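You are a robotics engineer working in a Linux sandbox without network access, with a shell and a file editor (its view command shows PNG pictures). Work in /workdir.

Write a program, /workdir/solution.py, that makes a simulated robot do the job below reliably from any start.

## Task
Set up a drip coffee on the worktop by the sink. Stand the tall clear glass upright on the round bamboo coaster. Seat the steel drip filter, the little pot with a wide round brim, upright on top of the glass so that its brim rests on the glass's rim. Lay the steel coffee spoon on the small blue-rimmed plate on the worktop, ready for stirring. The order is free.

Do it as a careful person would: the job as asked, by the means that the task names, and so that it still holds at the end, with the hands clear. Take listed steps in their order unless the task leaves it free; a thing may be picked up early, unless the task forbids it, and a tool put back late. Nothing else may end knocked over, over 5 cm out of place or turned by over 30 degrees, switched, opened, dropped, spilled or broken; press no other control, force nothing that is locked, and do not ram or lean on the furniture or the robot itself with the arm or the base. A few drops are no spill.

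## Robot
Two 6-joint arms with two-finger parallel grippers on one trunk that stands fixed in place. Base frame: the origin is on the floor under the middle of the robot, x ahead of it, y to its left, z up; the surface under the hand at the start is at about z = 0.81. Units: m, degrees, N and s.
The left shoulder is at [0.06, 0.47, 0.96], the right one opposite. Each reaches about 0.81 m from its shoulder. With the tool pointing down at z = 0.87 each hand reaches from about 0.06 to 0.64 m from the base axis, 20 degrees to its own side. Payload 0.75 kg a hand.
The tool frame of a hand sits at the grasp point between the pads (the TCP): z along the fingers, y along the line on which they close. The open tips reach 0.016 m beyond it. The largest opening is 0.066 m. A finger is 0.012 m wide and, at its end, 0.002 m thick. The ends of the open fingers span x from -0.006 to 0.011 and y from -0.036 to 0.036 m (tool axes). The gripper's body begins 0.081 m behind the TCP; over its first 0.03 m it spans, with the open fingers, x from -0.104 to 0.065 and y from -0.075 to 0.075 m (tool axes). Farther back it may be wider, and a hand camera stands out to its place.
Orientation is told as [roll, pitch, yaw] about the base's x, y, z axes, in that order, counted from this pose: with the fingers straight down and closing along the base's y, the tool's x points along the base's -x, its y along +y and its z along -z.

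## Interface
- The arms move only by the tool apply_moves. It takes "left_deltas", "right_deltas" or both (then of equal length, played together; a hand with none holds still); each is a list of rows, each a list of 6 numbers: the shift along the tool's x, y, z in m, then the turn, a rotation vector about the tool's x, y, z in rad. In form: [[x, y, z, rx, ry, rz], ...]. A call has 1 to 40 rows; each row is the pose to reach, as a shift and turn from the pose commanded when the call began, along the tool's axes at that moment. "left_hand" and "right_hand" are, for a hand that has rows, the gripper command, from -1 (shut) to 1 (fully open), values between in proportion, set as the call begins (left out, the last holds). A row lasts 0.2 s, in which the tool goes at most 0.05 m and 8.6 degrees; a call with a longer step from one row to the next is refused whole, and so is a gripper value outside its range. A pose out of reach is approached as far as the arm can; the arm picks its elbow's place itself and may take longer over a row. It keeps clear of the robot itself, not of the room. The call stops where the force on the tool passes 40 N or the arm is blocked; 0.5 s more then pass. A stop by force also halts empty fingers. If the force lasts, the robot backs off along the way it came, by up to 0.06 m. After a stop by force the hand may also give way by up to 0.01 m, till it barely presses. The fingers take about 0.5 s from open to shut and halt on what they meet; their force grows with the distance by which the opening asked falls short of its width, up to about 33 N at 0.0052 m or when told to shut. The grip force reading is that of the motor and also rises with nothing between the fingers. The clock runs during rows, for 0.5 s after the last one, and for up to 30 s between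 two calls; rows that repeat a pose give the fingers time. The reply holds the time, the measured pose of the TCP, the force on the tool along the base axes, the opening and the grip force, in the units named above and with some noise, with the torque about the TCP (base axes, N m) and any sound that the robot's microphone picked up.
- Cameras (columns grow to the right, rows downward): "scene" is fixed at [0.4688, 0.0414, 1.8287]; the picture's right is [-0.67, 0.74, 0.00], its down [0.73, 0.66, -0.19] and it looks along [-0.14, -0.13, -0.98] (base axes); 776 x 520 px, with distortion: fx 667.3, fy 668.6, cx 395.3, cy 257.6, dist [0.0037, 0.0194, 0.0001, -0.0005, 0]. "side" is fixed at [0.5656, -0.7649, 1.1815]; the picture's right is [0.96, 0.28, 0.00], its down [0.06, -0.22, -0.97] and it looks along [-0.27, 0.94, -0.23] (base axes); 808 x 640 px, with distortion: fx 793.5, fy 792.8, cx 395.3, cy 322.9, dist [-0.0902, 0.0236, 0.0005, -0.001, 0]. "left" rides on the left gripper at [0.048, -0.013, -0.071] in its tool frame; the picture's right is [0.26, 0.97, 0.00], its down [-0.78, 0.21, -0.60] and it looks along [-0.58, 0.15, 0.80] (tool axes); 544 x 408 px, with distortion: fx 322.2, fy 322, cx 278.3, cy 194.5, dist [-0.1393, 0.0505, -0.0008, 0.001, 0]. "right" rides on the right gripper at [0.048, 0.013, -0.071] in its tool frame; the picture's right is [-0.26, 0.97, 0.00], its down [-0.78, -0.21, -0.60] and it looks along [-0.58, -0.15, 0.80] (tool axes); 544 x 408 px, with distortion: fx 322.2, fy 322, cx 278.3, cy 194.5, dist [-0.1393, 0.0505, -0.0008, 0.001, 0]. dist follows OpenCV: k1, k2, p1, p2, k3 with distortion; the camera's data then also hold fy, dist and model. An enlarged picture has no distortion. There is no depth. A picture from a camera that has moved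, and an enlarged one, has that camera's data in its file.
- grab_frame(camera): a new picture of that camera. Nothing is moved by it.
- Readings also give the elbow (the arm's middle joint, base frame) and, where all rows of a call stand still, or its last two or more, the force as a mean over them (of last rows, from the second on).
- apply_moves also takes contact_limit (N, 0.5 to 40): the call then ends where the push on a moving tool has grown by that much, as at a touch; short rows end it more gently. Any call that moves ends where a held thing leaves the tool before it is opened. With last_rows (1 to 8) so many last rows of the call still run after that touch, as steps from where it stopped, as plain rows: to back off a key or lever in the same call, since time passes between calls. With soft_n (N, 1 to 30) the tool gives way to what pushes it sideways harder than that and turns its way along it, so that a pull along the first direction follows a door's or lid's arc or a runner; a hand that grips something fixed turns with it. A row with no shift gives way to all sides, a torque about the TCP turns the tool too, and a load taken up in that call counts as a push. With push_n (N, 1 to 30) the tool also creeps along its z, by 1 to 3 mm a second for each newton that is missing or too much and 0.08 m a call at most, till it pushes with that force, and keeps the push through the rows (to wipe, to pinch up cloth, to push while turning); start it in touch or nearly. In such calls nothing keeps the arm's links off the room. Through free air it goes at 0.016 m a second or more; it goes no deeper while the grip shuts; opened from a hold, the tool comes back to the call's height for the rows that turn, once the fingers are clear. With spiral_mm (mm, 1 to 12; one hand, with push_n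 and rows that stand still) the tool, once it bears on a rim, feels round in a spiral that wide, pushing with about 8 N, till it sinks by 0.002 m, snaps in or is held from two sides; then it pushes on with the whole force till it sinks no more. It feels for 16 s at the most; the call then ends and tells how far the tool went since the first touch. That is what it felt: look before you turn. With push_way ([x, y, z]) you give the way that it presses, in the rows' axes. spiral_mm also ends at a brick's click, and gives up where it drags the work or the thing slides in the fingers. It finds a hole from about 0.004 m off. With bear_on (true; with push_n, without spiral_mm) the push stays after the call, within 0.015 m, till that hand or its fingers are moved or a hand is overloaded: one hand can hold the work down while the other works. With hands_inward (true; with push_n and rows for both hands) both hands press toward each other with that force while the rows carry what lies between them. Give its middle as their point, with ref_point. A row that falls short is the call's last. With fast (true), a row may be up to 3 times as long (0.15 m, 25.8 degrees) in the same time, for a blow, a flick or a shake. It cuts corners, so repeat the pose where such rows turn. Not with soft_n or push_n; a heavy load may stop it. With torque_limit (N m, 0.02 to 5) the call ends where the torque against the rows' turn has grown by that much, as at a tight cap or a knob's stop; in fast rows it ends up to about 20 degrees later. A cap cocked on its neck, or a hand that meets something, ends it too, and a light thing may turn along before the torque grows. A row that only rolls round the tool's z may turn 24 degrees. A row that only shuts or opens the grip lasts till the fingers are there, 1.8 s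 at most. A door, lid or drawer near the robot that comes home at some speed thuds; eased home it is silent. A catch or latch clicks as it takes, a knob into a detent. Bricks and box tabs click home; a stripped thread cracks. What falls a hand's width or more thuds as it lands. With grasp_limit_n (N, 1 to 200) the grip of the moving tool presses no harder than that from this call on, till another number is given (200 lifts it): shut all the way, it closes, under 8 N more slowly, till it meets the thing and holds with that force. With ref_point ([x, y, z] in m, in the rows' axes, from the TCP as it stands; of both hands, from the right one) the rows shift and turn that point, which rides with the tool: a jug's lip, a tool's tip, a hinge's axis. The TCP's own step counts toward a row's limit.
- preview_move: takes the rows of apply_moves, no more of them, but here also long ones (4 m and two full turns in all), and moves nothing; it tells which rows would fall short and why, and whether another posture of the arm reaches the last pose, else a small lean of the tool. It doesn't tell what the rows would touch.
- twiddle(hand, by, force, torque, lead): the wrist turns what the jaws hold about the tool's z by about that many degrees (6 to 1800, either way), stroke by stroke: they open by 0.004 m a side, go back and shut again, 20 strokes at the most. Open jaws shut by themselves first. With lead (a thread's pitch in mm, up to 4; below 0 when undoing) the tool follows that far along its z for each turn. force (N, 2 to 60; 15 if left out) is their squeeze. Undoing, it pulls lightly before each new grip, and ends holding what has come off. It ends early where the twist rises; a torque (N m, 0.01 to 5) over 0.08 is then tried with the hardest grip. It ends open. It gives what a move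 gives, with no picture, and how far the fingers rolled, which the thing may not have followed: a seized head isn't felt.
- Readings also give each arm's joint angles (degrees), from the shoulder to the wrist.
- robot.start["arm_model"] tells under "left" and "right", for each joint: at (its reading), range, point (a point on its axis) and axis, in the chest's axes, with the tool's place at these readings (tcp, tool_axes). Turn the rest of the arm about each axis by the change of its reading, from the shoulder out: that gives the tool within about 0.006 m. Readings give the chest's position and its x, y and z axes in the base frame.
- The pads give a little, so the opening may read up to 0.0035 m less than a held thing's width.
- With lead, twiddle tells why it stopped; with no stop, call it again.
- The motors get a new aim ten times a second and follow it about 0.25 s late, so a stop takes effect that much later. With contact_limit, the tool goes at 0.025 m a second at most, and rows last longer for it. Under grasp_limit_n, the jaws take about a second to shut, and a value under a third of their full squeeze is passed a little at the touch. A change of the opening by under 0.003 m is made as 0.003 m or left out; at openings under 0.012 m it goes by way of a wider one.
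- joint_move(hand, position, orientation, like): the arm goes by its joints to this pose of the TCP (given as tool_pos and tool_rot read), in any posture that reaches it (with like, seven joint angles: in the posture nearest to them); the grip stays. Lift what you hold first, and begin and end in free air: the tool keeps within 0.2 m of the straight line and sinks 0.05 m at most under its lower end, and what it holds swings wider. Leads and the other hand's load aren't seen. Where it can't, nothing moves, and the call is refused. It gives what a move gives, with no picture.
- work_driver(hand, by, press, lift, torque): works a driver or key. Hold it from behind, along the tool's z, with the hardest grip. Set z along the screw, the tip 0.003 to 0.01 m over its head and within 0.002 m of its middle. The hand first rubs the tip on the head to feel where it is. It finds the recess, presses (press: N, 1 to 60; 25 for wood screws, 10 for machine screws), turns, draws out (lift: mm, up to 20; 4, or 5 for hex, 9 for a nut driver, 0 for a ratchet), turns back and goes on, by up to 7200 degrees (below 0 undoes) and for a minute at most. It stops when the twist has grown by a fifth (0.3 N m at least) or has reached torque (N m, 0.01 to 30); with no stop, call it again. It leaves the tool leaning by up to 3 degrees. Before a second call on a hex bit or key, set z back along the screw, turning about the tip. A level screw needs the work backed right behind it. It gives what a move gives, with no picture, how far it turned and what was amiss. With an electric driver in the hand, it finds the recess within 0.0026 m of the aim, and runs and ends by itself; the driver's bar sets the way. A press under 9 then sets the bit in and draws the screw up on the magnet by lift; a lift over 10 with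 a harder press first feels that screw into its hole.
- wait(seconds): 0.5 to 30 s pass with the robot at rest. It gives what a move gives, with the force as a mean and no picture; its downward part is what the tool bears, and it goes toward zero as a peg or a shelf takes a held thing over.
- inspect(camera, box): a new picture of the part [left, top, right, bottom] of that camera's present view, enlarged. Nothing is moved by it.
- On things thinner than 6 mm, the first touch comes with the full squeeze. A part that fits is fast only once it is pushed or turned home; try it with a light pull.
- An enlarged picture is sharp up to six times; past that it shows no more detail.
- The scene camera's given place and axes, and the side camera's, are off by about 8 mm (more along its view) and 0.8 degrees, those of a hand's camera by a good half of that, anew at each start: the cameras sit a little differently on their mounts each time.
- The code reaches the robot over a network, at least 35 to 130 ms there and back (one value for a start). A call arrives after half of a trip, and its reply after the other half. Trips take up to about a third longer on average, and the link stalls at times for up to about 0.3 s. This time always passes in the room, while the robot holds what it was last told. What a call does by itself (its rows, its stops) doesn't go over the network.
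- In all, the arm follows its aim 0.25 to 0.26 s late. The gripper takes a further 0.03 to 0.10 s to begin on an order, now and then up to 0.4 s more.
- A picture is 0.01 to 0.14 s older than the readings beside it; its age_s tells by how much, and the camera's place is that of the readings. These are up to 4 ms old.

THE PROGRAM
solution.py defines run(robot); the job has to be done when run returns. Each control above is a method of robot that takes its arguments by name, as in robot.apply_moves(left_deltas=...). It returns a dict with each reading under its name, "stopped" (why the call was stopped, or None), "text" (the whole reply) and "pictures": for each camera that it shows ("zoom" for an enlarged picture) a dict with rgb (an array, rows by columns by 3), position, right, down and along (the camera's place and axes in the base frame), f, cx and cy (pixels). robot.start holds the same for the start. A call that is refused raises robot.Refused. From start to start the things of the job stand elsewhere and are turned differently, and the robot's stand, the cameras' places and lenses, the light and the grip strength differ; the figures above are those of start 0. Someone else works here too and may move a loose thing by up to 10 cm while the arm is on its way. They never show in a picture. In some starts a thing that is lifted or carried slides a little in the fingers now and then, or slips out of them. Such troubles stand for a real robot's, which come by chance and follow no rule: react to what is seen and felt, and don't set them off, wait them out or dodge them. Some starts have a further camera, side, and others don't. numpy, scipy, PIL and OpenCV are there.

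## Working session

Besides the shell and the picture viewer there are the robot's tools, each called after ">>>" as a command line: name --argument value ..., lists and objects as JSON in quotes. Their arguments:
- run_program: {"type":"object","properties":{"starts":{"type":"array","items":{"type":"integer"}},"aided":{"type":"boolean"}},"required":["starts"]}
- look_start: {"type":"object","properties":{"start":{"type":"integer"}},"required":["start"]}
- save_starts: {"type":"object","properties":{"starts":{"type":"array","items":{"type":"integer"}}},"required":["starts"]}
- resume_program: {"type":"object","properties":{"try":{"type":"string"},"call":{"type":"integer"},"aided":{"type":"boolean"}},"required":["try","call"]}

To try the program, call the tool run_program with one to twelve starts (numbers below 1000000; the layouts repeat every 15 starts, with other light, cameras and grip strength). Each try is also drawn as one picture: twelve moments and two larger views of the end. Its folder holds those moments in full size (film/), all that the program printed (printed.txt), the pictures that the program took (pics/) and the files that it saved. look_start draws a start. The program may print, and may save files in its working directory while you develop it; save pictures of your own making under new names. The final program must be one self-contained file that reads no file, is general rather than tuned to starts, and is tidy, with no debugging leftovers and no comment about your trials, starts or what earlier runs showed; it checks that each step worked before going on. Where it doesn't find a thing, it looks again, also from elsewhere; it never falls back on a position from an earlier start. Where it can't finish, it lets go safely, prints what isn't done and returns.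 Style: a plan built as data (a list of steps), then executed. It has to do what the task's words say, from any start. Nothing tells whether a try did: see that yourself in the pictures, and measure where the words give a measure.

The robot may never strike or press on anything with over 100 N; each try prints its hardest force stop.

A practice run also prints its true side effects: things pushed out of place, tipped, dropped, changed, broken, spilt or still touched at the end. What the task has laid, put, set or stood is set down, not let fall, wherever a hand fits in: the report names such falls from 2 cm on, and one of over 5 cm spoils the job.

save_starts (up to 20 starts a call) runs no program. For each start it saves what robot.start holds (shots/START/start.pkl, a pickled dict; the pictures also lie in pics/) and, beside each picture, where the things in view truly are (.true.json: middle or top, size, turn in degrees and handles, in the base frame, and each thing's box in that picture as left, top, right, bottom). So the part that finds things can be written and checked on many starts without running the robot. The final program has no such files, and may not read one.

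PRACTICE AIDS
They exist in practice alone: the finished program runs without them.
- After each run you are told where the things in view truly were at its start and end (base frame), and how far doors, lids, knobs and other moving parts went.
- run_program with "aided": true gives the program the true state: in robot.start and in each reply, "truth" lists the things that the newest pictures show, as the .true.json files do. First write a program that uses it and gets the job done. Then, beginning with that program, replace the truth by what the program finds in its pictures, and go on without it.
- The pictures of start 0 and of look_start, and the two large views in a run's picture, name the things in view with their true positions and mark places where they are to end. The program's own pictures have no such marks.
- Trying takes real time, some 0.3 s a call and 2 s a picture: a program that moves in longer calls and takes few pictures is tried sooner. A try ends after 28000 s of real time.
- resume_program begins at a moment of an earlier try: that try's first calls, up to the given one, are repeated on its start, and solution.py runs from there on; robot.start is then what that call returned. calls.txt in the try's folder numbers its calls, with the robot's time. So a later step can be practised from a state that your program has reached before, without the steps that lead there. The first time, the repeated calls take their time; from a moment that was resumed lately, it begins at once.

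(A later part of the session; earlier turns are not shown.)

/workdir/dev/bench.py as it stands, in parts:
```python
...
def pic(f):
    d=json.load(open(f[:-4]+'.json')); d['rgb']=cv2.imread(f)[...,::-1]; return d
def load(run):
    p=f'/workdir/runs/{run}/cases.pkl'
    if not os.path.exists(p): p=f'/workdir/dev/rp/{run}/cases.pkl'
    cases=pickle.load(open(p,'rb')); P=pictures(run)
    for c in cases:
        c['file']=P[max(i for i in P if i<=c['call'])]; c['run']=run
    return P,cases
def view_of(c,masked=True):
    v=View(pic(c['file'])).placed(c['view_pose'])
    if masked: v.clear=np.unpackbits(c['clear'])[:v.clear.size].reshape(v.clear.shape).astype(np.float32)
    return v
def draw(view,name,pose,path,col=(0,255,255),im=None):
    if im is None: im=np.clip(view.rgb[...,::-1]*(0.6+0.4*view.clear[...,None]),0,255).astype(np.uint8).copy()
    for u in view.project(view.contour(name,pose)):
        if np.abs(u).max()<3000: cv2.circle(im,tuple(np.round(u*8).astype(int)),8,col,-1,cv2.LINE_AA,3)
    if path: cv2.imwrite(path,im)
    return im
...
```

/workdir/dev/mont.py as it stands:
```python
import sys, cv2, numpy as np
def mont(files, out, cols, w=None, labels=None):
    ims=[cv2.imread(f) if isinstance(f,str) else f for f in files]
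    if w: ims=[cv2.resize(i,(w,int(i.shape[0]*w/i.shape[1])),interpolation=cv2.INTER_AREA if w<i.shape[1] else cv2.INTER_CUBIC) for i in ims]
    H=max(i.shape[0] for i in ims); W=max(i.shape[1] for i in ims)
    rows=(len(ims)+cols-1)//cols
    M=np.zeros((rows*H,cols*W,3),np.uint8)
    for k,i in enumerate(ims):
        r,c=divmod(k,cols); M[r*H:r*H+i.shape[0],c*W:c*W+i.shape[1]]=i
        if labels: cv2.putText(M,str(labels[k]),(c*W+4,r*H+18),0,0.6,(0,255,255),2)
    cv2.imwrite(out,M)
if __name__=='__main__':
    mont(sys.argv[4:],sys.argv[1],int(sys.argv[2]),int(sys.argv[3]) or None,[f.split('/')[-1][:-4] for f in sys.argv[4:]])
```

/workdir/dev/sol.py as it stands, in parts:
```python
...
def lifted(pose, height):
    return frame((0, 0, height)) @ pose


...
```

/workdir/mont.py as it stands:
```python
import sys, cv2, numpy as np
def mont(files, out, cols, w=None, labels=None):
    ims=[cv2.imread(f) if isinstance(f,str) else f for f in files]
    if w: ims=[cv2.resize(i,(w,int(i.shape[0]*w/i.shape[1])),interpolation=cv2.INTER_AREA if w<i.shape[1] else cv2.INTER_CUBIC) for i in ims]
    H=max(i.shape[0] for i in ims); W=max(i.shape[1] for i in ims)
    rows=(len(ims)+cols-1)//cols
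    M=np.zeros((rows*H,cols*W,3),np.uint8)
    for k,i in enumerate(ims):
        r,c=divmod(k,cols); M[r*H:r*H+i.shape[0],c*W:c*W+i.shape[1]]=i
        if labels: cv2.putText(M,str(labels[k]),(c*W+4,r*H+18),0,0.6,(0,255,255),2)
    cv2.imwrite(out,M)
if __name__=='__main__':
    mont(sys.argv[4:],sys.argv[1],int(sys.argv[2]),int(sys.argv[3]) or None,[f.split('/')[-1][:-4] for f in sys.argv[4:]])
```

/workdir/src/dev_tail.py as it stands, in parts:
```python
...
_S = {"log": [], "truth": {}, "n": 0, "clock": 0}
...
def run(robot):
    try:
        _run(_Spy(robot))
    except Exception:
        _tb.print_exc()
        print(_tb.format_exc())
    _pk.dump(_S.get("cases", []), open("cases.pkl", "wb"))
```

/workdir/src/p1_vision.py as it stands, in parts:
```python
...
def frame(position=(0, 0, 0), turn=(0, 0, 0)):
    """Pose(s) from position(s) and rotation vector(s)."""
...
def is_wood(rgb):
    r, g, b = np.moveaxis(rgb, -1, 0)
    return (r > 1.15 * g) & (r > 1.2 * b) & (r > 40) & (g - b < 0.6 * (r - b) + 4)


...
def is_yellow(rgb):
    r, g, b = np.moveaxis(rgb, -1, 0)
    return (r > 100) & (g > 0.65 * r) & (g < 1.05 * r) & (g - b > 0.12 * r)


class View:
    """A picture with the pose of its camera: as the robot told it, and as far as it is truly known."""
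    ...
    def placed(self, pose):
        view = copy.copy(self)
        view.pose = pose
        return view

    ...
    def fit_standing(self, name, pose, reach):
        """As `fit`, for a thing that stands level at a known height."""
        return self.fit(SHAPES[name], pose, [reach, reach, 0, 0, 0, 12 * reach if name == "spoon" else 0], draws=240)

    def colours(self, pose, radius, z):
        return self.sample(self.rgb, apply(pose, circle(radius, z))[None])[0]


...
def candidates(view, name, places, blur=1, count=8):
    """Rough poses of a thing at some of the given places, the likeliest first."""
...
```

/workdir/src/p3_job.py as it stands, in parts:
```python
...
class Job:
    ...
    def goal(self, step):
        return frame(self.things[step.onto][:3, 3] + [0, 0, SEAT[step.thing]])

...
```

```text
[ 94 186.2s] held        filter  [357.   47.3 857. ] lean [ 2.6 -4.9] v=[ 0.5922  0.0048 -0.0035  4.8258 -1.779  -0.    ] | -true [ 5.   5.3 -0. ] tilt 5 | sh [ 1.  12.3 -3.9] tw [-1.  -3.7 -2. ]
[ 95 186.2s] confirm     glass   [335.1 -93.7 873.5] lean [0. 0.] v=0.492 | -true [ 7.1  5.3 -0.5] tilt 0 | sh [ 6.5  4.9 -2.6] tw [ 0.2 -0.1  2. ]
[ 95 186.2s] route       filter  [346.1  38.3 905. ] lean [0. 0.] v=[0.018 0.018 0.018 0.023 0.038 0.062 0.096 0.139 0.139 0.139 0.139] | -true [-5.9 -3.7 47. ] tilt 5
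[ 97 190.3s] held        filter  [347.2  38.3 905.5] lean [-0.4 -0.1] v=[ 0.6066  0.0048 -0.0001  0.0252  0.0789  0.    ] | -true [5.2 5.3 0.5] tilt 0 | sh [ 2.  12.4 -2.6] tw [-0.6 -4.2 -2.5]
[ 99 195.9s] held        filter  [339.7 -93.5 984.7] lean [ 0.  -0.1] v=[ 0.5974  0.0048  0.0002  0.0435 -0.1052  0.    ] | -true [4.7 5.5 0.7] tilt 0 | sh [ 4.  11.8 -2. ] tw [-1.1 -4.1 -2.5]
[100 195.9s] confirm     glass   [335.1 -93.7 873.5] lean [0. 0.] v=0.5526 | -true [ 7.1  5.3 -0.5] tilt 0 | sh [ 6.5  4.9 -2.6] tw [ 0.2 -0.1  2. ]
[102 199.0s] watch held  filter  [338.4 -93.  972.3] lean [-0.5  0.3] v=0.4601 | -true [6.4 7.  0.3] tilt 1
[103 199.0s] held        filter  [337.3 -94.5 972. ] lean [-0.5  0.4] v=[ 0.6041  0.0048 -0.0002  0.03    0.2397 -0.    ] | -true [5.3 5.5 0. ] tilt 1 | sh [ 4.4 11.4 -1.8] tw [-1.  -4.  -2.3]
[106 203.2s] watch held  filter  [336.  -93.7 969.2] lean [-0.1 -0.2] v=0.4565 | -true [6.  6.3 0.2] tilt 0
[107 203.2s] held        filter  [334.8 -95.  969.3] lean [-0.1 -0.3] v=[ 0.6072  0.0048  0.      0.0823 -0.0331  0.    ] | -true [4.8 5.  0.3] tilt 0 | sh [ 4.1 11.6 -1.8] tw [-1.  -4.  -2.3]
[108 207.0s] down        filter  [335.2 -94.7 960.2] lean [-0.  -0.1] v=0.001 | -true [5.2 5.3 0.2] tilt 0
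PLACED down fi [ 2 -1 86] t0
[114 221.4s] still       filter  [335.1 -95.4 960. ] lean [-0.2 -0.6] v=0.6556 | -true [ 5.1  4.6 -0. ] tilt 0
PLACED still fi [ 2 -1 86] t0
[115 221.4s] still       spoon   [543.3  28.  835. ] lean [0. 0.] v=0.6685 | -true [4.3 6.  0. ] tilt 3
glass on the coaster: done
spoon on the plate: done
filter on the glass: done

start 27: the program ran to its end; ended at 239 s after 135 calls; force stops 0; side effects: none; picture: runs/012_start27/film.png
truly, at the start (base frame, m): tall glass middle [0.537, -0.031, 0.868], turned -116.0 degrees; bamboo coaster middle [0.297, -0.045, 0.813], turned 94.0 degrees; drip coffee filter middle [0.331, 0.111, 0.843], turned -100.0 degrees; coffee spoon middle [0.307, 0.31, 0.815], turned 120.0 degrees; small plate middle [0.553, 0.166, 0.821], turned 102.0 degrees; dish brush middle [0.4, 0.45, 0.83], turned -90.0 degrees; bag of lemons middle [0.744, -0.648, 1.236], turned -90.0 degrees; opened fish sauce bottle cap middle [0.72, 0.26, 1.004], turned -90.0 degrees; soap pump middle [0.756, -0.56, 0.965], slid to -0.0 (shut 0.0, open 0.014); sink tap spout middle [0.692, -0.912, 1.154], turned to 0.0 degrees (shut 0.0, open 60.0); rice bowl middle [0.44, -0.572, 0.656], turned -90.0 degrees; bag of chayote middle [0.745, -0.47, 1.234], turned -90.0 degrees; opened fish sauce bottle middle [0.72, 0.26, 0.91], turned -90.0 degrees; small plate middle [0.46, -0.73, 0.639], turned -90.0 degrees; mung bean jar lid middle [0.71, 0.38, 0.915], turned -90.0 degrees; muddy lime middle [0.42, -0.101, 0.829], turned -90.0 degrees
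truly, at the end (base frame, m): tall glass middle [0.296, -0.048, 0.874], turned -123.0 degrees; bamboo coaster middle [0.297, -0.045, 0.813], turned 94.0 degrees; drip coffee filter middle [0.297, -0.046, 0.96], turned -118.0 degrees; coffee spoon middle [0.567, 0.155, 0.83], turned 148.0 degrees; small plate middle [0.553, 0.166, 0.821], turned 102.0 degrees; dish brush middle [0.4, 0.45, 0.83], turned -90.0 degrees; wiping cloth middle [0.49, 0.751, 0.816], its own corners [[0.371, 0.786, 0.813], [0.372, 0.782, 0.82], [0.589, 0.818, 0.819], [0.588, 0.822, 0.813]], 53% lying open; flask cup middle [0.73, 0.59, 1.042], turned -90.0 degrees; tomato ketchup bottle flip lid middle [0.73, 0.485, 1.01], turned to -0.0 degrees (shut 0.0, open 150.0)
truly, parts that move: soap pump slides from 0 (shut) to 14 (open) mm: -0 at the start, -0 to -0 on the way, -0 at the end; sink tap spout turns from 0 (shut) to 60 (open) degrees: 0 at the start, 0 to 0 on the way, 0 at the end; top window-side drawer slides from 0 (shut) to 360 (open) mm: -0 at the start, -0 to -0 on the way, -0 at the end; tomato ketchup bottle flip lid turns from 0 (shut) to 150 (open) degrees: -0 at the start, -0 to -0 on the way, -0 at the end; basin cupboard right door turns from 0 (shut) to 100 (open) degrees: 0 at the start, 0 to 0 on the way, 0 at the end
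 pick sees   filter  [326.3 120.9 843. ] lean [0. 0.] v=0.7024 | -true [-4.7  9.9  0. ] tilt 0 | sh [-12.9  -2.4   8.3] tw [-4.2 -1.5  2.5]
[112 198.3s] at grasp    filter  [326.8 120.7 842.6] lean [0.  0.2] v=0.0006 | -true [-4.2  9.7 -0.4] tilt 0
[113 200.0s] shut        filter  [328.2 118.7 843.7] lean [-0.1  0.5] v=0.0068 | -true [-2.8 10.7 -0.3] tilt 1
[115 201.4s] held        filter  [328.3 118.3 861.2] lean [-2.5  2.6] v=[ 0.5282  0.0056  0.0005  0.38   -3.3541 -0.    ] | -true [-4.7 10.3 -0.8] tilt 4 | sh [-12.5  -2.8   7.6] tw [-4.4 -1.6  2.5]
[116 201.4s] confirm     glass   [290.9 -36.  873.5] lean [0. 0.] v=0.5452 | -true [-5.1 12.  -0.5] tilt 0 | sh [-4.2 10.6  1.8] tw [2.9 0.2 0.3]
[116 201.4s] route       filter  [310.6 100.2 882.7] lean [0. 0.] v=[0.018 0.018 0.018 0.018 0.018 0.04  0.076 0.122 0.139 0.139 0.139] | -true [-22.4  -7.8  19.7] tilt 4
[118 205.3s] held        filter  [312.9 102.7 883.4] lean [-0.4 -0.4] v=[ 0.5303  0.0056  0.0001 -0.0232 -0.0308  0.    ] | -true [-4.1 10.7 -0.6] tilt 1 | sh [-11.8  -2.    7.3] tw [-4.1 -1.6  2.7]
[120 210.9s] held        filter  [289.2 -37.4 979. ] lean [0.8 0.6] v=[ 0.5389  0.0056  0.0001 -0.038  -0.2252  0.    ] | -true [-3.8  8.6  0. ] tilt 1 | sh [-12.7  -3.1   7.6] tw [-4.3 -1.   3.3]
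[121 210.9s] confirm     glass   [291.1 -36.4 873.5] lean [0. 0.] v=0.5239 | -true [-4.9 11.6 -0.5] tilt 0 | sh [-4.2 10.6  1.8] tw [2.9 0.2 0.3]
[123 214.0s] watch held  filter  [288.6 -37.1 973.1] lean [-0.2 -0.3] v=0.5428 | -true [-5.4  8.9  0.1] tilt 0
[124 214.0s] held        filter  [289.7 -36.8 971.9] lean [ 0.1 -0.1] v=[ 0.5242  0.0056  0.0001  0.0143 -0.0212  0.    ] | -true [-4.3  9.2 -0.1] tilt 0 | sh [-13.   -3.2   7.3] tw [-4.4 -1.1  3.3]
[126 217.1s] watch held  filter  [290.6 -36.6 968.2] lean [-0.5 -0.3] v=0.55 | -true [-5.4  8.4  0.2] tilt 1
[127 217.1s] held        filter  [291.5 -36.3 968.2] lean [-0.7 -0. ] v=[ 0.5214  0.0056  0.0007  0.4274 -0.4294 -0.    ] | -true [-4.5  8.7  0.2] tilt 1 | sh [-13.2  -3.3   7.5] tw [-4.4 -1.1  3.3]
[128 220.6s] down        filter  [292.2 -37.5 960.7] lean [-0.1  0.1] v=0.001 | -true [-4.8  9.5  0.7] tilt 0
PLACED down fi [ 1  1 86] t0
[134 237.8s] still       filter  [292.8 -38.8 960. ] lean [ 0.1 -0.4] v=0.7153 | -true [-4.2  7.2 -0. ] tilt 0
PLACED still fi [ 1  2 86] t0
[135 237.8s] still       spoon   [558.6 164.4 835. ] lean [0. 0.] v=0.504 | -true [-8.4  9.4  5. ] tilt 6
glass on the coaster: done
spoon on the plate: done
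filter on the glass: done

start 28: the program ran to its end; ended at 244 s after 132 calls; force stops 0; side effects: none; picture: runs/012_start28/film.png
truly, at the start (base frame, m): tall glass middle [0.578, -0.036, 0.868], turned -42.0 degrees; bamboo coaster middle [0.35, 0.061, 0.813], turned 118.0 degrees; drip coffee filter middle [0.3, 0.202, 0.843], turned 30.0 degrees; coffee spoon middle [0.41, 0.318, 0.815], turned 168.0 degrees; small plate middle [0.556, 0.18, 0.821], turned -97.0 degrees; dish brush middle [0.4, 0.5, 0.83], turned -90.0 degrees; muddy lime middle [0.42, -0.044, 0.829], turned -90.0 degrees; opened fish sauce bottle cap middle [0.72, 0.31, 1.004], turned -90.0 degrees; bag of lemons middle [0.744, -0.598, 1.236], turned -90.0 degrees; sink tap spout middle [0.692, -0.862, 1.154], turned to 0.0 degrees (shut 0.0, open 60.0); muddy lime middle [0.37, -0.104, 0.828], turned -90.0 degrees; soap pump middle [0.756, -0.51, 0.965], slid to -0.0 (shut 0.0, open 0.014); opened fish sauce bottle middle [0.72, 0.31, 0.91], turned -90.0 degrees; small plate middle [0.46, -0.68, 0.639], turned -90.0 degrees; rice bowl middle [0.44, -0.522, 0.656], turned -90.0 degrees; mung bean jar lid middle [0.71, 0.43, 0.915], turned -90.0 degrees
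truly, at the end (base frame, m): tall glass middle [0.352, 0.062, 0.874], turned -49.0 degrees; bamboo coaster middle [0.35, 0.061, 0.813], turned 118.0 degrees; drip coffee filter middle [0.351, 0.067, 0.96], turned -23.0 degrees; coffee spoon middle [0.553, 0.176, 0.834], turned 149.0 degrees; small plate middle [0.556, 0.18, 0.821], turned -97.0 degrees; dish brush middle [0.401, 0.501, 0.83], turned -88.0 degrees
truly, parts that move: sink tap spout turns from 0 (shut) to 60 (open) degrees: 0 at the start, 0 to 0 on the way, 0 at the end; soap pump slides from 0 (shut) to 14 (open) mm: -0 at the start, -0 to -0 on the way, -0 at the end; top window-side drawer slides from 0 (shut) to 360 (open) mm: -0 at the start, -0 to -0 on the way, -0 at the end; tomato ketchup bottle flip lid turns from 0 (shut) to 150 (open) degrees: -0 at the start, -0 to -0 on the way, -0 at the end

[107 197.7s] pick sees   filter  [305.9 196.4 843. ] lean [0. 0.] v=0.6649 | -true [ 5.9 -5.6  0. ] tilt 0 | sh [ 9.8 -4.2 -0.3] tw [ 2.1 -1.4 -1.4]
[108 200.8s] at grasp    filter  [304.5 196.8 841.9] lean [0.3 0.2] v=0.0017 | -true [ 4.5 -5.2 -1.1] tilt 0
[109 202.8s] shut        filter  [305.7 197.7 842. ] lean [ 0. -0.] v=0.0053 | -true [ 5.7 -4.3 -1. ] tilt 0
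[111 204.5s] held        filter  [306.9 192.7 846.2] lean [-0.1  6.1] v=[ 0.5629  0.0047 -0.0152 -5.9468 -0.2984  0.    ] | -true [ 6.9 -5.3 -0.8] tilt 6 | sh [ 9.6 -4.5 -0.8] tw [ 2.1 -1.3 -1.6]
[112 204.5s] confirm     glass   [355.5  58.8 873.5] lean [0. 0.] v=0.5312 | -true [ 3.5 -3.2 -0.5] tilt 0 | sh [ 5.8 -5.2  2.3] tw [ 0.9  0.3 -0.8]
[112 204.5s] route       filter  [331.3 184.4 908.3] lean [0. 0.] v=[0.018 0.018 0.018 0.027 0.042 0.065 0.098 0.139 0.139 0.139 0.139] | -true [ 30.3 -13.6  61.3] tilt 6
[114 210.2s] held        filter  [329.9 185.8 909.9] lean [-0.  -0.1] v=[ 0.5846  0.0047 -0.0001  0.0865 -0.1232  0.    ] | -true [ 5.9 -5.2 -0.1] tilt 0 | sh [ 9.2 -3.9 -0.1] tw [ 2.1 -1.3 -1.2]
[116 215.3s] held        filter  [356.4  63.6 978.7] lean [ 0.1 -0. ] v=[ 0.6499  0.0044 -0.0012 -0.2969 -0.108   0.    ] | -true [ 6.4 -4.4  0.7] tilt 0 | sh [ 9.  -2.8 -0.1] tw [ 2.1 -1.3 -0.4]
[117 215.3s] confirm     glass   [355.6  59.1 873.5] lean [0. 0.] v=0.4987 | -true [ 3.6 -2.9 -0.5] tilt 0 | sh [ 5.8 -5.2  2.3] tw [ 0.9  0.3 -0.8]
[119 218.4s] watch held  filter  [356.9  56.8 974.7] lean [0.1 0.3] v=0.5933 | -true [ 5.9 -7.2  1.7] tilt 0
[120 218.4s] held        filter  [357.3  58.6 973. ] lean [0.1 0.2] v=[ 0.6456  0.0044 -0.0001 -0.0184  0.0193 -0.    ] | -true [ 6.3 -5.4 -0. ] tilt 0 | sh [ 9.1 -3.1 -0.4] tw [ 2.1 -1.3 -0.5]
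[123 222.6s] watch held  filter  [356.   58.3 969.4] lean [-0.1  0.1] v=0.5658 | -true [ 5.  -6.7  1.4] tilt 0
[124 222.6s] held        filter  [356.3  60.5 968.2] lean [-0.2 -0.1] v=[ 0.6594  0.0044  0.0002  0.0275 -0.0227 -0.    ] | -true [ 5.3 -4.5  0.2] tilt 0 | sh [ 8.7 -2.9 -0.2] tw [ 2.1 -1.3 -0.4]
[125 226.0s] down        filter  [356.3  60.8 960.4] lean [-0.2  0.4] v=0.001 | -true [ 5.3 -5.2  0.4] tilt 0
PLACED down fi [-1  4 86] t0
[131 242.2s] still       filter  [357.3  62.6 960. ] lean [0.2 0.2] v=0.6977 | -true [ 6.3 -4.4 -0. ] tilt 0
PLACED still fi [-1  5 86] t0
[132 242.2s] still       spoon   [561.3 170.5 835. ] lean [-0. -0.] v=0.4518 | -true [ 8.3 -5.5  1. ] tilt 4
glass on the coaster: done
spoon on the plate: done
filter on the glass: done

start 29: the program ran to its end; ended at 206 s after 113 calls; force stops 0; side effects: none; picture: runs/012_start29/film.png
truly, at the start (base frame, m): tall glass middle [0.549, -0.032, 0.868], turned 56.0 degrees; bamboo coaster middle [0.32, 0.037, 0.813], turned -7.0 degrees; drip coffee filter middle [0.298, 0.149, 0.843], turned -91.0 degrees; coffee spoon middle [0.41, 0.161, 0.815], turned -85.0 degrees; small plate middle [0.573, 0.261, 0.821], turned -72.0 degrees; dish brush middle [0.4, 0.5, 0.83], turned -90.0 degrees; opened fish sauce bottle cap middle [0.72, 0.31, 1.004], turned -90.0 degrees; opened fish sauce bottle middle [0.72, 0.31, 0.91], turned -90.0 degrees; mung bean jar lid middle [0.71, 0.43, 0.915], turned -90.0 degrees; sink tap spout middle [0.692, -0.862, 1.154], turned to 0.0 degrees (shut 0.0, open 60.0); bag of lemons middle [0.744, -0.598, 1.236], turned -90.0 degrees; mung bean jar middle [0.71, 0.43, 0.865], turned -90.0 degrees; soap pump middle [0.756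, -0.51, 0.965], slid to -0.0 (shut 0.0, open 0.014); tomato ketchup bottle flip lid middle [0.73, 0.535, 1.01], turned to -0.0 degrees (shut 0.0, open 150.0); small plate middle [0.46, -0.68, 0.639], turned -90.0 degrees; rice bowl middle [0.44, -0.522, 0.656], turned -90.0 degrees
truly, at the end (base frame, m): tall glass middle [0.321, 0.035, 0.874], turned 52.0 degrees; bamboo coaster middle [0.32, 0.037, 0.813], turned -7.0 degrees; drip coffee filter middle [0.323, 0.037, 0.96], turned -122.0 degrees; coffee spoon middle [0.573, 0.259, 0.835], turned -29.0 degrees; small plate middle [0.573, 0.261, 0.821], turned -72.0 degrees; dish brush middle [0.4, 0.5, 0.83], turned -90.0 degrees; wiping cloth middle [0.49, 0.801, 0.816], its own corners [[0.371, 0.836, 0.813], [0.372, 0.832, 0.82], [0.589, 0.868, 0.819], [0.588, 0.872, 0.813]], 53% lying open
truly, parts that move: sink tap spout turns from 0 (shut) to 60 (open) degrees: 0 at the start, 0 to 0 on the way, 0 at the end; soap pump slides from 0 (shut) to 14 (open) mm: -0 at the start, -0 to -0 on the way, -0 at the end; tomato ketchup bottle flip lid turns from 0 (shut) to 150 (open) degrees: -0 at the start, -0 to -0 on the way, -0 at the end; top window-side drawer slides from 0 (shut) to 360 (open) mm: -0 at the start, -0 to -0 on the way, -0 at the end
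s] pick sees   filter  [318.3 142.3 843. ] lean [0. 0.] v=0.631 | -true [20.3 -6.7  0. ] tilt 0 | sh [ 13.  -19.9  -0.3] tw [-2.5 -4.1 -0.3]
[ 90 165.7s] at grasp    filter  [317.7 141.5 843.2] lean [-0.   0.1] v=0.0011 | -true [19.7 -7.5  0.2] tilt 0
[ 91 167.4s] shut        filter  [318.5 140.7 842.8] lean [-0.4  0.3] v=0.005 | -true [19.5 -4.3 -0.2] tilt 0
[ 93 168.9s] held        filter  [316.  142.  858.5] lean [2.  4.3] v=[ 0.576   0.0045 -0.0032 -4.3666 -1.1983  0.    ] | -true [19.  -6.   0.5] tilt 5 | sh [ 11.6 -18.9   1.6] tw [-2.6 -3.9 -0.5]
[ 94 168.9s] confirm     glass   [338.4  31.8 873.5] lean [0. 0.] v=0.5456 | -true [17.4 -4.2 -0.5] tilt 0 | sh [16.9 -5.1  0.3] tw [-0.3 -1.6  2.7]
[ 94 168.9s] route       filter  [326.8 175.  871.8] lean [0. 0.] v=[0.018 0.018 0.018 0.018 0.018 0.029 0.058 0.102 0.139 0.139 0.139] | -true [29.8 28.  12.8] tilt 5
[ 96 173.5s] held        filter  [329.1 176.7 872.3] lean [ 0.3 -0.6] v=[ 0.6145  0.0045  0.0001 -0.1466  0.3081 -0.    ] | -true [19.1 -5.3  0.3] tilt 1 | sh [ 13.4 -18.5   1.6] tw [-2.5 -3.9 -0.5]
[ 98 178.8s] held        filter  [335.7  29.9 978. ] lean [-0.2  0.3] v=[ 0.6469  0.0045 -0.0001 -0.1337 -0.1494  0.    ] | -true [18.7 -7.1 -0. ] tilt 0 | sh [  9.9 -20.9  -0.4] tw [-2.5 -4.1  0.7]
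[ 99 178.8s] confirm     glass   [338.5  30.4 873.5] lean [0. 0.] v=0.5349 | -true [17.5 -5.6 -0.5] tilt 0 | sh [16.9 -5.1  0.3] tw [-0.3 -1.6  2.7]
[101 181.9s] watch held  filter  [338.1  29.5 973.9] lean [0.4 0.3] v=0.5367 | -true [18.1 -6.5  0.9] tilt 0
[102 181.9s] held        filter  [339.   29.7 971.9] lean [0.3 0. ] v=[ 0.6404  0.0045 -0.0002 -0.1305 -0.0363 -0.    ] | -true [19.  -6.3 -1.1] tilt 0 | sh [  9.9 -20.7  -0.6] tw [-2.4 -4.1  0.7]
[104 184.9s] watch held  filter  [339.   29.3 968.9] lean [0.2 0.3] v=0.5561 | -true [18.  -6.7  1.9] tilt 0
[105 184.9s] held        filter  [339.8  29.6 966.6] lean [0.1 0.2] v=[ 0.6456  0.0045  0.0001 -0.0181 -0.0233 -0.    ] | -true [18.8 -6.4 -0.4] tilt 0 | sh [  9.8 -20.9  -0.6] tw [-2.4 -4.1  0.7]
[106 188.4s] down        filter  [340.6  29.8 959.6] lean [-0.4  0. ] v=0.001 | -true [18.6 -7.2 -0.4] tilt 0
PLACED down fi [ 1  1 86] t0
[112 204.3s] still       filter  [340.4  30.3 960. ] lean [-0.6  0.1] v=0.6221 | -true [17.4 -6.7 -0. ] tilt 0
PLACED still fi [ 2  2 86] t0
[113 204.3s] still       spoon   [594.1 251.  835. ] lean [0. 0.] v=0.5231 | -true [21.1 -8.   0. ] tilt 7
glass on the coaster: done
spoon on the plate: done
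filter on the glass: done
```

```bash
cd /workdir && python - <<'E'
s=open('src/dev_tail.py').read()
s=s.replace('''    _pk.dump(_S.get("cases", [])''','''    print("." * 2000)
    _pk.dump(_S.get("cases", [])''')
open('src/dev_tail.py','w').write(s)
E
python dev/summ.py 012 | grep -v "min scores" | cut -c1-250; python dev/summ.py 012 | grep "min scores" | tr ' ' '\n' | grep -v '^$' | grep -v -e min -e scores | paste - - | sort -k1,1 -k2,2n | awk '{if($1!=p){printf "\n%s",$1;n=0}; if(n++<4)printf " %s",$2; p=$1}'
```

```text
== 012_start15 calls 157 306.0 s  |  done  done  done
     [ 91 164.2s] confirm glass [ 326.9 -108.6 873.5] lean [0. 0.] v=0.1061 | -true [ 18.9 -14.6 -0.5] tilt 0 
     Setback: the glass is not where it was seen
     [115 216.6s] confirm glass [ 326.9 -105.9 873.5] lean [0. 0.] v=0.135 | -true [ 18.9 -11.9 -0.5] tilt 0 
     Setback: the glass is not where it was seen
     down gl [ 0 -2 61] t0 | still gl [ 0 -2 61] t0 | down sp [-5 -3 18] t4 | still sp [-1 -2 13] t9 | down fi [-15 139 -31] t0 | still fi [-15 139 -31] t0 | down fi [-16 142 -31] t0 | still fi [-16 142 -31] t0 | down fi [-1 -3 87] t0 | still fi [-1 
== 012_start16 calls 128 223.2 s  |  done  done  done
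     slides ['fi@102:-5']
     down gl [ 2 -1 61] t1 | still gl [ 3 -1 61] t0 | down sp [-10  -3  12] t4 | still sp [-10  -3  12] t4 | down fi [ 2 -2 86] t0 | still fi [ 2 -2 86] t0
== 012_start17 calls 116 208.4 s  |  done  done  done
     down gl [ 1 -1 61] t1 | still gl [ 1 -1 61] t0 | down sp [-5 -6 18] t1 | still sp [-20   3   9] t6 | down fi [-1  1 86] t0 | still fi [-1  1 86] t0
== 012_start18 calls 118 219.3 s  |  done  done  done
     slides ['gl@25:-19', 'gl@27:-10', 'sp@57:-6', 'fi@99:-16']
     down gl [ 1 -4 61] t1 | still gl [ 1 -4 61] t0 | down sp [-12  -8  20] t2 | still sp [-20   9   9] t7 | down fi [ 1 -1 86] t0 | still fi [ 1 -1 86] t0
== 012_start19 calls 117 219.7 s  |  done  done  done
     down gl [ 1  0 61] t0 | still gl [ 1  0 61] t0 | down sp [-4  0 13] t3 | still sp [-4  2 12] t4 | down fi [ 0  1 86] t0 | still fi [ 1  0 86] t0
== 012_start20 calls 115 208.3 s  |  done  done  done
     down gl [ 1  0 61] t0 | still gl [ 3  1 61] t0 | down sp [-3 -2 15] t1 | still sp [-15   4   9] t6 | down fi [-1 -1 86] t0 | still fi [-1 -2 86] t0
== 012_start21 calls 124 216.9 s  |  done  done  done
     down gl [-1 -2 61] t0 | still gl [-1 -1 61] t0 | down sp [-7 -1 13] t3 | still sp [-16   3   9] t6 | down fi [-1  2 87] t0 | still fi [ 0  2 86] t0
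== 012_start23 calls 114 202.2 s  |  done  done  done
     slides ['gl@22:4']
     down gl [ 1 -3 61] t1 | still gl [ 3 -3 61] t0 | down sp [-1 -5 16] t1 | still sp [-2 -4 14] t1 | down fi [ 0 -1 87] t0 | still fi [ 1 -1 86] t0
== 012_start25 calls 115 222.9 s  |  done  done  done
     down gl [-2 -1 61] t1 | still gl [-2 -2 61] t0 | down sp [ 2  2 16] t3 | still sp [ 2  2 14] t3 | down fi [ 2 -1 86] t0 | still fi [ 2 -1 86] t0
== 012_start27 calls 135 239.0 s  |  done  done  done
        >> MOVED spoon call 57 apply_moves [0.307, 0.31, 0.815] -> [0.323, 0.402, 0.815] tilt 0 last seen at call 56
     [ 58 100.7s] pick sees spoon [302.4 320.1 815. ] lean [-0. -0.] v=0.1208 | -true [-20.6 -81.9 0. ] tilt 0 
     Setback: the spoon is not where it was seen
     down gl [ 0 -3 61] t0 | still gl [-1 -3 61] t0 | down sp [ 0 -4 15] t2 | still sp [ 14 -11   9] t6 | down fi [ 1  1 86] t0 | still fi [ 1  2 86] t0
== 012_start28 calls 132 243.5 s  |  done  done  done
        >> MOVED spoon call 54 apply_moves [0.41, 0.318, 0.815] -> [0.383, 0.362, 0.815] tilt 0 last seen at call 53
     [ 57 108.2s] pick sees spoon [415.4 313.2 815. ] lean [-0. -0.] v=0.0619 | -true [ 32.4 -48.8 -0. ] tilt 0 
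     Setback: the spoon is not where it was seen
     slides ['fi@111:-15']
     down gl [ 0 -1 61] t1 | still gl [ 2  1 61] t0 | down sp [-3 -4 14] t2 | still sp [-3 -4 13] t4 | down fi [-1  4 86] t0 | still fi [-1  5 86] t0
== 012_start29 calls 113 205.7 s  |  done  done  done
     down gl [ 1 -2 61] t0 | still gl [ 1 -1 61] t0 | down sp [ 0 -3 14] t2 | still sp [ 0 -2 14] t7 | down fi [ 1  1 86] t0 | still fi [ 2  2 86] t0

conf-co 0.65 0.67 0.69 0.70
conf-gl 0.11 0.41 0.41 0.43
conf-pl 0.67 0.68 0.70 0.72
held-fi 0.40 0.46 0.48 0.49
held-gl 0.32 0.34 0.35 0.36
held-sp 0.36 0.42 0.45 0.45
pick-fi 0.56 0.59 0.63 0.65
pick-gl 0.34 0.38 0.38 0.39
pick-sp 0.06 0.12 0.69 0.74
stil-fi 0.05 0.61 0.62 0.66
stil-gl 0.20 0.30 0.41 0.42
stil-sp 0.39 0.45 0.47 0.49
watc-fi 0.44 0.44 0.46 0.46
watc-gl 0.35 0.36 0.36 0.37
watc-sp 0.30 0.34 0.38 0.39
```

```bash
cd /workdir && ls runs/012_start15/dbg | sed -n '22,50p' | tr '\n' ' '; python dev/mont.py v/m.png 4 470 runs/012_start15/dbg/08?_confirm_glass.jpg runs/012_start15/dbg/091_confirm_glass.jpg runs/012_start15/dbg/115_confirm_glass.jpg runs/012_start15/dbg/138_confirm_glass.jpg; sed -n '1,40p' runs/012_start18/printed.txt | grep -E "glass|coaster" | sed -n '5,24p' | cut -c1-200; grep -l "still.*glass.*v=0.20" runs/012*/printed.txt
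```

```text
064_watchheld_spoon.jpg 065_held_spoon.jpg 067_watchheld_spoon.jpg 068_held_spoon.jpg 076_still_spoon.jpg 077_still_glass.jpg 081_confirm_glass.jpg 083_picksees_filter.jpg 085_picksees_filter.jpg 090_held_filter.jpg 091_confirm_glass.jpg 092_held_filter.jpg 099_still_filter.jpg 100_still_spoon.jpg 101_still_glass.jpg 105_confirm_glass.jpg 107_picksees_filter.jpg 109_picksees_filter.jpg 114_held_filter.jpg 115_confirm_glass.jpg 116_held_filter.jpg 123_still_filter.jpg 124_still_spoon.jpg 125_still_glass.jpg 129_confirm_glass.jpg 131_picksees_filter.jpg 133_picksees_filter.jpg 137_held_filter.jpg 138_confirm_glass.jpg [ 11  11.1s] grasp right glass   [ 471.7 -211.9  867.5] lean [0. 0.] v=[40.    60.     4.5    0.034  0.098  0.129] | -true [-2.3  4.1 -0.5] tilt 0
[ 14  28.0s] confirm     coaster [ 317.2 -103.9  813. ] lean [0. 0.] v=0.7812 | -true [-1.8  3.1  0. ] tilt 0 | sh [-1.8  0.5  1.1] tw [-1.2 -1.9  1.1]
[ 16  34.3s] pick sees   glass   [ 471.3 -212.4  867.5] lean [0. 0.] v=0.4956 | -true [-2.7  3.6 -0.5] tilt 0 | sh [-0.5  0.4  0.5] tw [-1.6  0.7 -1.9]
[ 18  36.7s] pick sees   glass   [ 471.1 -212.5  867.5] lean [0. 0.] v=0.4756 | -true [-2.9  3.5 -0.5] tilt 0 | sh [-0.6  1.1  0.1] tw [-1.7  0.7 -1.8]
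[ 19  40.1s] at grasp    glass   [ 471.3 -211.6  868.3] lean [ 0.1 -0.1] v=0.0013 | -true [-2.7  4.4  0.3] tilt 0
[ 20  41.9s] shut        glass   [ 471.8 -212.4  868.1] lean [-0.   0.1] v=0.0024 | -true [-4.2  0.6  0.1] tilt 1
[ 22  43.3s] held        glass   [ 473.5 -211.3  878. ] lean [1.4 0.4] v=[ 0.4667  0.0024 -0.0034  0.5955  0.5293 -0.    ] | -true [-2.5  1.7 -2. ] tilt 1 | sh [-0.8  1.4  0.9] tw [-1.9  0.8 -1.7]
[ 23  43.3s] confirm     coaster [ 317.  -104.2  813. ] lean [0. 0.] v=0.7471 | -true [-2.   2.8  0. ] tilt 0 | sh [-1.8  0.5  1.1] tw [-1.2 -1.9  1.1]
[ 23  43.3s] route       glass   [ 424.7 -187.8  885.5] lean [0. 0.] v=[0.018 0.018 0.018 0.018 0.018 0.018 0.018 0.024 0.024 0.024 0.024] | -true [-51.3  25.2   4.5] tilt 1
[ 25  47.0s] held        glass   [ 423.9 -190.1  869.1] lean [0.3 0.3] v=[ 0.4855  0.0022 -0.0194  0.002   1.1952  0.    ] | -true [-3.1  2.9  1.1] tilt 0 | sh [-0.4  1.2  0.1] tw [-1.7  0.6 -1.7]
[ 27  51.6s] held        glass   [ 315.5 -106.5  875.7] lean [1.5 1.3] v=[ 0.4946  0.0022 -0.01    0.994   1.7031 -0.    ] | -true [-3.5  3.5  0.7] tilt 2 | sh [1.3 1.  0.8] tw [-1.7  0.1 -1.8]
[ 28  51.6s] confirm     coaster [ 314.5 -101.4  813. ] lean [0. 0.] v=0.7574 | -true [-1.5  3.6  0. ] tilt 0 | sh [-1.8  0.5  1.1] tw [-1.2 -1.9  1.1]
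[ 31  55.4s] watch held  glass   [ 319.4 -100.2  887.6] lean [-0.1  0.2] v=0.4967 | -true [-1.6  6.8  3.6] tilt 0
[ 32  55.4s] held        glass   [ 317.  -103.8  884.8] lean [0.2 0.1] v=[ 0.5159  0.0022 -0.0005 -0.0665  0.1833 -0.0005] | -true [-3.   3.2  0.8] tilt 0 | sh [1.1 0.9 0.9] tw [-1.6  0.1 -1.8]
[ 34  59.5s] watch held  glass   [ 317.9 -100.9  885.4] lean [-0.2  0.3] v=0.5095 | -true [-1.1  7.1  3.4] tilt 0
[ 35  59.5s] held        glass   [ 314.9 -104.6  883.9] lean [ 0.1 -0.1] v=[ 0.5227  0.0022  0.0001  0.0863  0.0213 -0.0003] | -true [-3.1  3.4  0.9] tilt 0 | sh [1.1 0.9 0.9] tw [-1.6  0.1 -1.8]
[ 36  64.2s] down        glass   [ 313.5 -104.7  874.4] lean [-0.1 -0.2] v=0.001 | -true [-3.5  4.3  0.4] tilt 1
[ 42  81.4s] still       glass   [ 315.5 -105.1  873.5] lean [0. 0.] v=0.4313 | -true [-1.5  3.9 -0.5] tilt 0
```

View /workdir/v/m.png

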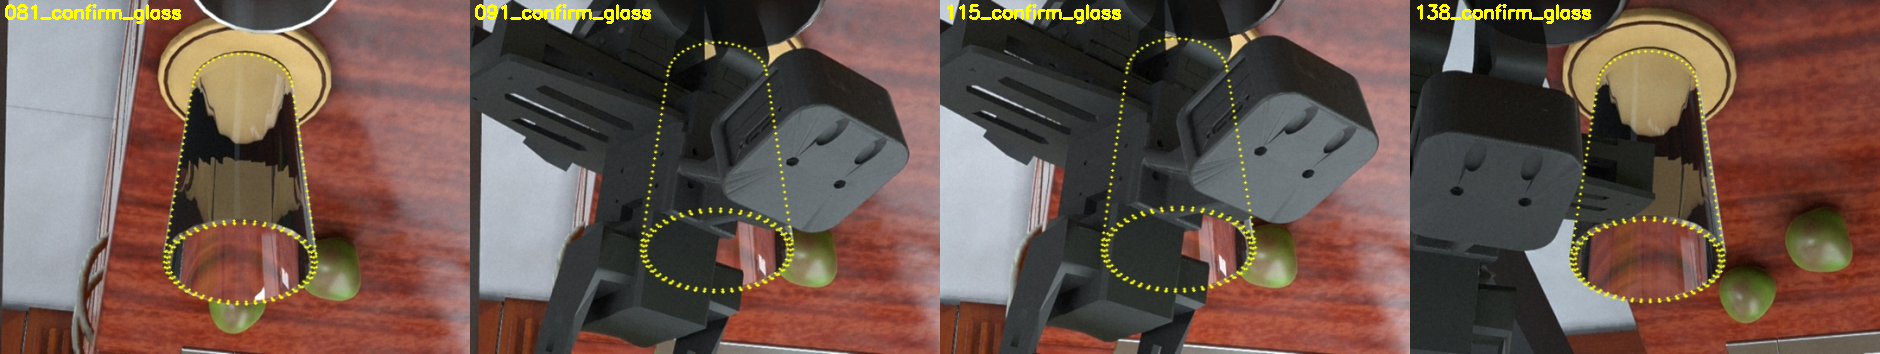

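```bash
cd /workdir && grep -E "still +glass" runs/012*/printed.txt | grep -E "v=0\.[12]" | cut -c1-160; grep -E "spoon" runs/012_start28/printed.txt | sed -n '8,22p' | cut -c1-210; F=$(grep -E "still +glass" runs/012*/printed.txt | grep -E "v=0\.20" | head -1 | cut -d/ -f2); python dev/mont.py v/m.png 4 470 $(ls runs/012_start28/dbg/*picksees_spoon.jpg | tail -2) $(ls runs/012_start28/dbg/*_held_spoon.jpg | head -1) $(ls runs/$F/dbg/*still_glass.jpg | head -1)
```

```text
runs/012_start16/printed.txt:[ 49  96.4s] still       glass   [ 311.5 -112.1  873.5] lean [0. 0.] v=0.2962 | -true [ -1.5 -17.1  -0.5] tilt 0
runs/012_start16/printed.txt:[ 90 153.7s] still       glass   [ 311.5 -112.1  873.5] lean [0. 0.] v=0.2963 | -true [ -1.5 -17.1  -0.5] tilt 0
runs/012_start17/printed.txt:[ 43  81.5s] still       glass   [296.2 -19.9 873.5] lean [0. 0.] v=0.2121 | -true [-3.8 20.1 -0.5] tilt 0
runs/012_start17/printed.txt:[ 82 140.9s] still       glass   [295.9 -19.7 873.5] lean [0. 0.] v=0.1991 | -true [-4.1 20.3 -0.5] tilt 0
[ 57 108.2s] pick sees   spoon   [415.4 313.2 815. ] lean [-0. -0.] v=0.0619 | -true [ 32.4 -48.8  -0. ] tilt 0 | sh [ 6.8 -6.1 -1.2] tw [ 1.9  0.1 -2.1]
Setback: the spoon is not where it was seen
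[ 63 119.1s] search scene spoon   [389.1 356.5 815. ] lean [0. 0.] v=0.7901 | -true [ 6.1 -5.5 -0. ] tilt 0
[ 64 119.1s] found       spoon   [389.5 356.9 815. ] lean [0. 0.] v=0.7758 | -true [ 6.5 -5.1 -0. ] tilt 0
[ 64 119.1s] grasp left  spoon   [389.5 356.9 815. ] lean [0. 0.] v=[170.307 150.     20.     -0.      0.332   0.1  ] | -true [ 6.5 -5.1 -0. ] tilt 0
[ 69 134.2s] pick sees   spoon   [389.5 356.  815. ] lean [0. 0.] v=0.8296 | -true [ 6.5 -6.  -0. ] tilt 0 | sh [ 6.8 -6.3 -1. ] tw [ 2.   0.2 -1.9]
[ 72 137.5s] pick sees   spoon   [389.3 356.1 815. ] lean [0. 0.] v=0.8078 | -true [ 6.3 -5.9 -0. ] tilt 0 | sh [ 6.3 -7.3 -1.3] tw [ 1.8  0.4 -2.2]
[ 75 141.8s] at grasp    spoon   [388.4 354.6 815.4] lean [-0.  -0.3] v=0.0018 | -true [ 5.4 -7.4  0.4] tilt 0
[ 76 143.8s] shut        spoon   [388.4 353.5 815.3] lean [ 0. -0.] v=0.0049 | -true [ 5.4 -5.5  0.3] tilt 0
[ 78 145.2s] held        spoon   [390.3 354.4 831.3] lean [-1.2 -0. ] v=[ 0.4998  0.0049 -0.0005 -0.      1.301   0.2646] | -true [ 7.3 -5.6 -0.7] tilt 0 | sh [ 6.6 -7.4 -1.4] tw [ 1.7  0.3 -2.3]
[ 79 145.2s] route       spoon   [445.5 294.3 839.1] lean [0. 0.] v=[0.033 0.018 0.023 0.018 0.018 0.024 0.041 0.041 0.041 0.041 0.041] | -true [ 61.5 -65.7   7.1] tilt 0
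[ 81 149.0s] held        spoon   [445.3 293.4 835.3] lean [-1.8  0.5] v=[ 0.5393  0.0049 -0.0018 -0.      1.6981 -0.3055] | -true [ 9.3 -5.6 -2.7] tilt 1 | sh [ 5.9 -7.2 -1.6] tw [ 1.8  0.2 -2.2]
[ 83 153.9s] held        spoon   [561.8 174.8 853.6] lean [ 3.  -2.4] v=[ 0.5315  0.0048 -0.0012  0.     -3.9732  0.8598] | -true [ 7.8 -5.2 -2.4] tilt 3 | sh [ 5.7 -5.8 -1.8] tw [ 2.3 -0.2 -1.3]
[ 87 157.2s] watch held  spoon   [559.4 172.2 851.5] lean [0.2 0.6] v=0.5162 | -true [ 6.4 -3.8  1.5] tilt 1
[ 88 157.2s] held        spoon   [560.7 171.5 847.4] lean [ 1.5 -0.7] v=[ 0.6151  0.0048 -0.0007 -0.     -1.8797  0.2479] | -true [ 7.7 -4.5 -2.6] tilt 1 | sh [ 5.5 -6.9 -2.8] tw [ 2.2 -0.1 -1.5]ls: cannot access 'runs//dbg/*still_glass.jpg': No such file or directory
```

View /workdir/v/m.png

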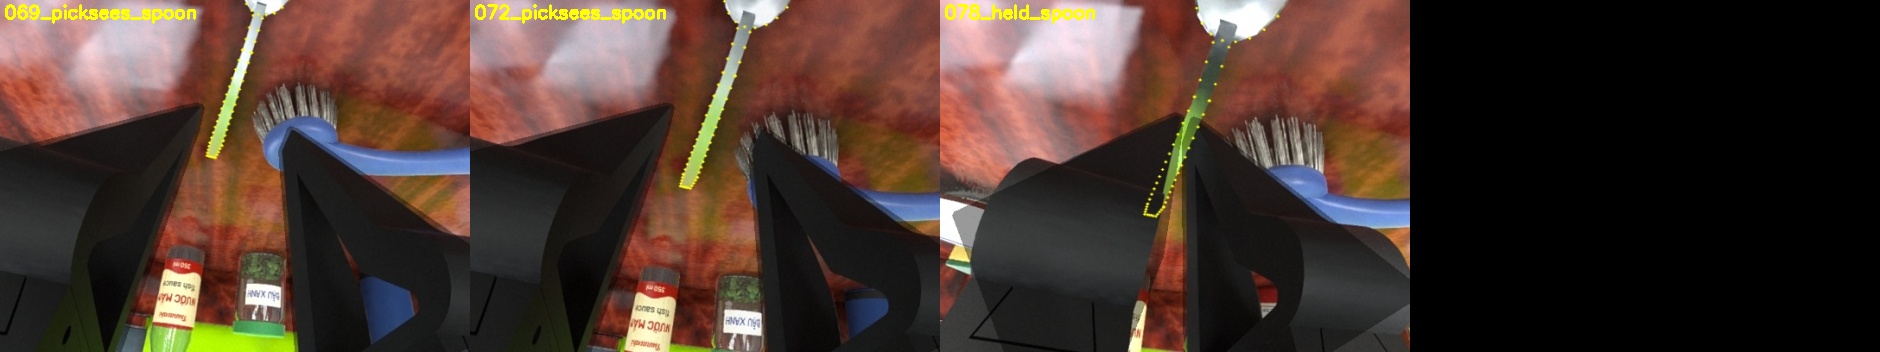

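```bash
cd /workdir && cat > dev/b_neg2.py <<'E'
from bench import *
runs=[r for r in sorted(os.listdir('/workdir/runs')) if r[:3] in sys.argv[1].split(',')]
def feats(v,p):
    out=[]
    for r,z in ((0.031,0.115),(0.031,0.06),(0.0295,0.03)):
        c=v.colours(p,r,z); out.append(((c.max(1)<140)&~is_yellow(c)&~is_wood(c)).mean())
    ring_=np.vstack([v.colours(p,r,z) for r,z in ((0.031,0.115),(0.031,0.08),(0.0295,0.04))])
    foot=v.colours(p,0.012,0.0)
    out.append((ring_[:,0]<0.55*np.median(foot[:,0])).mean())
    out.append((~is_yellow(ring_)&~is_wood(ring_)).mean())
    return np.array(out)
P_,N_=[],[]; ims=[]
for r in runs:
    P,cases=load(r)
    st=[c for c in cases if c['what']=='still' and c['name']=='glass'][0]
    dz=st['view_pose'][2,3]-View(pic(st['file'])).told[2,3]
    f=[P[i] for i in sorted(P) if 'zoom' in P[i]][1]; th=cases[0]['things']
    v=View(pic(f)); v=v.placed(lifted(v.pose,dz)); goal=frame(th['coaster'][:3,3]+[0,0,0.006])
    steps=np.arange(-0.0235,0.0235,0.002); places=goal[:3,3]+[[x,y,0] for x,y in itertools.product(steps,steps)]
    fits=[v.fit_standing('glass',rough,0.002) for rough in [goal]+candidates(v,'glass',places,2,5)]
    N_.append(np.max([feats(v,p) for p,s in fits if s>0.15] or [np.zeros(5)],0))
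    vs=view_of(st); P_.append(feats(vs,st['pose']))
    if r in('012_start17','010_start12','012_start16'): ims.append(cv2.resize(draw(vs,'glass',st['pose'],None),(600,400)))
np.set_printoptions(precision=2)
print('pos sorted\n',np.sort(P_,0)[:5].T,'\nneg sorted\n',np.sort(N_,0)[-5:].T)
cv2.imwrite('/workdir/v/m.png',np.hstack(ims))
E
cd dev && python b_neg2.py 010,011,012
```

```text
pos sorted
 [[0.15 0.15 0.19 0.21 0.21]
 [0.27 0.38 0.38 0.4  0.44]
 [0.08 0.12 0.15 0.19 0.19]
 [0.19 0.27 0.29 0.31 0.35]
 [0.26 0.35 0.36 0.36 0.38]] 
neg sorted
 [[0.1  0.12 0.12 0.15 0.15]
 [0.   0.   0.   0.   0.02]
 [0.   0.02 0.02 0.02 0.12]
 [0.24 0.25 0.26 0.27 0.28]
 [0.04 0.05 0.05 0.06 0.08]]
```

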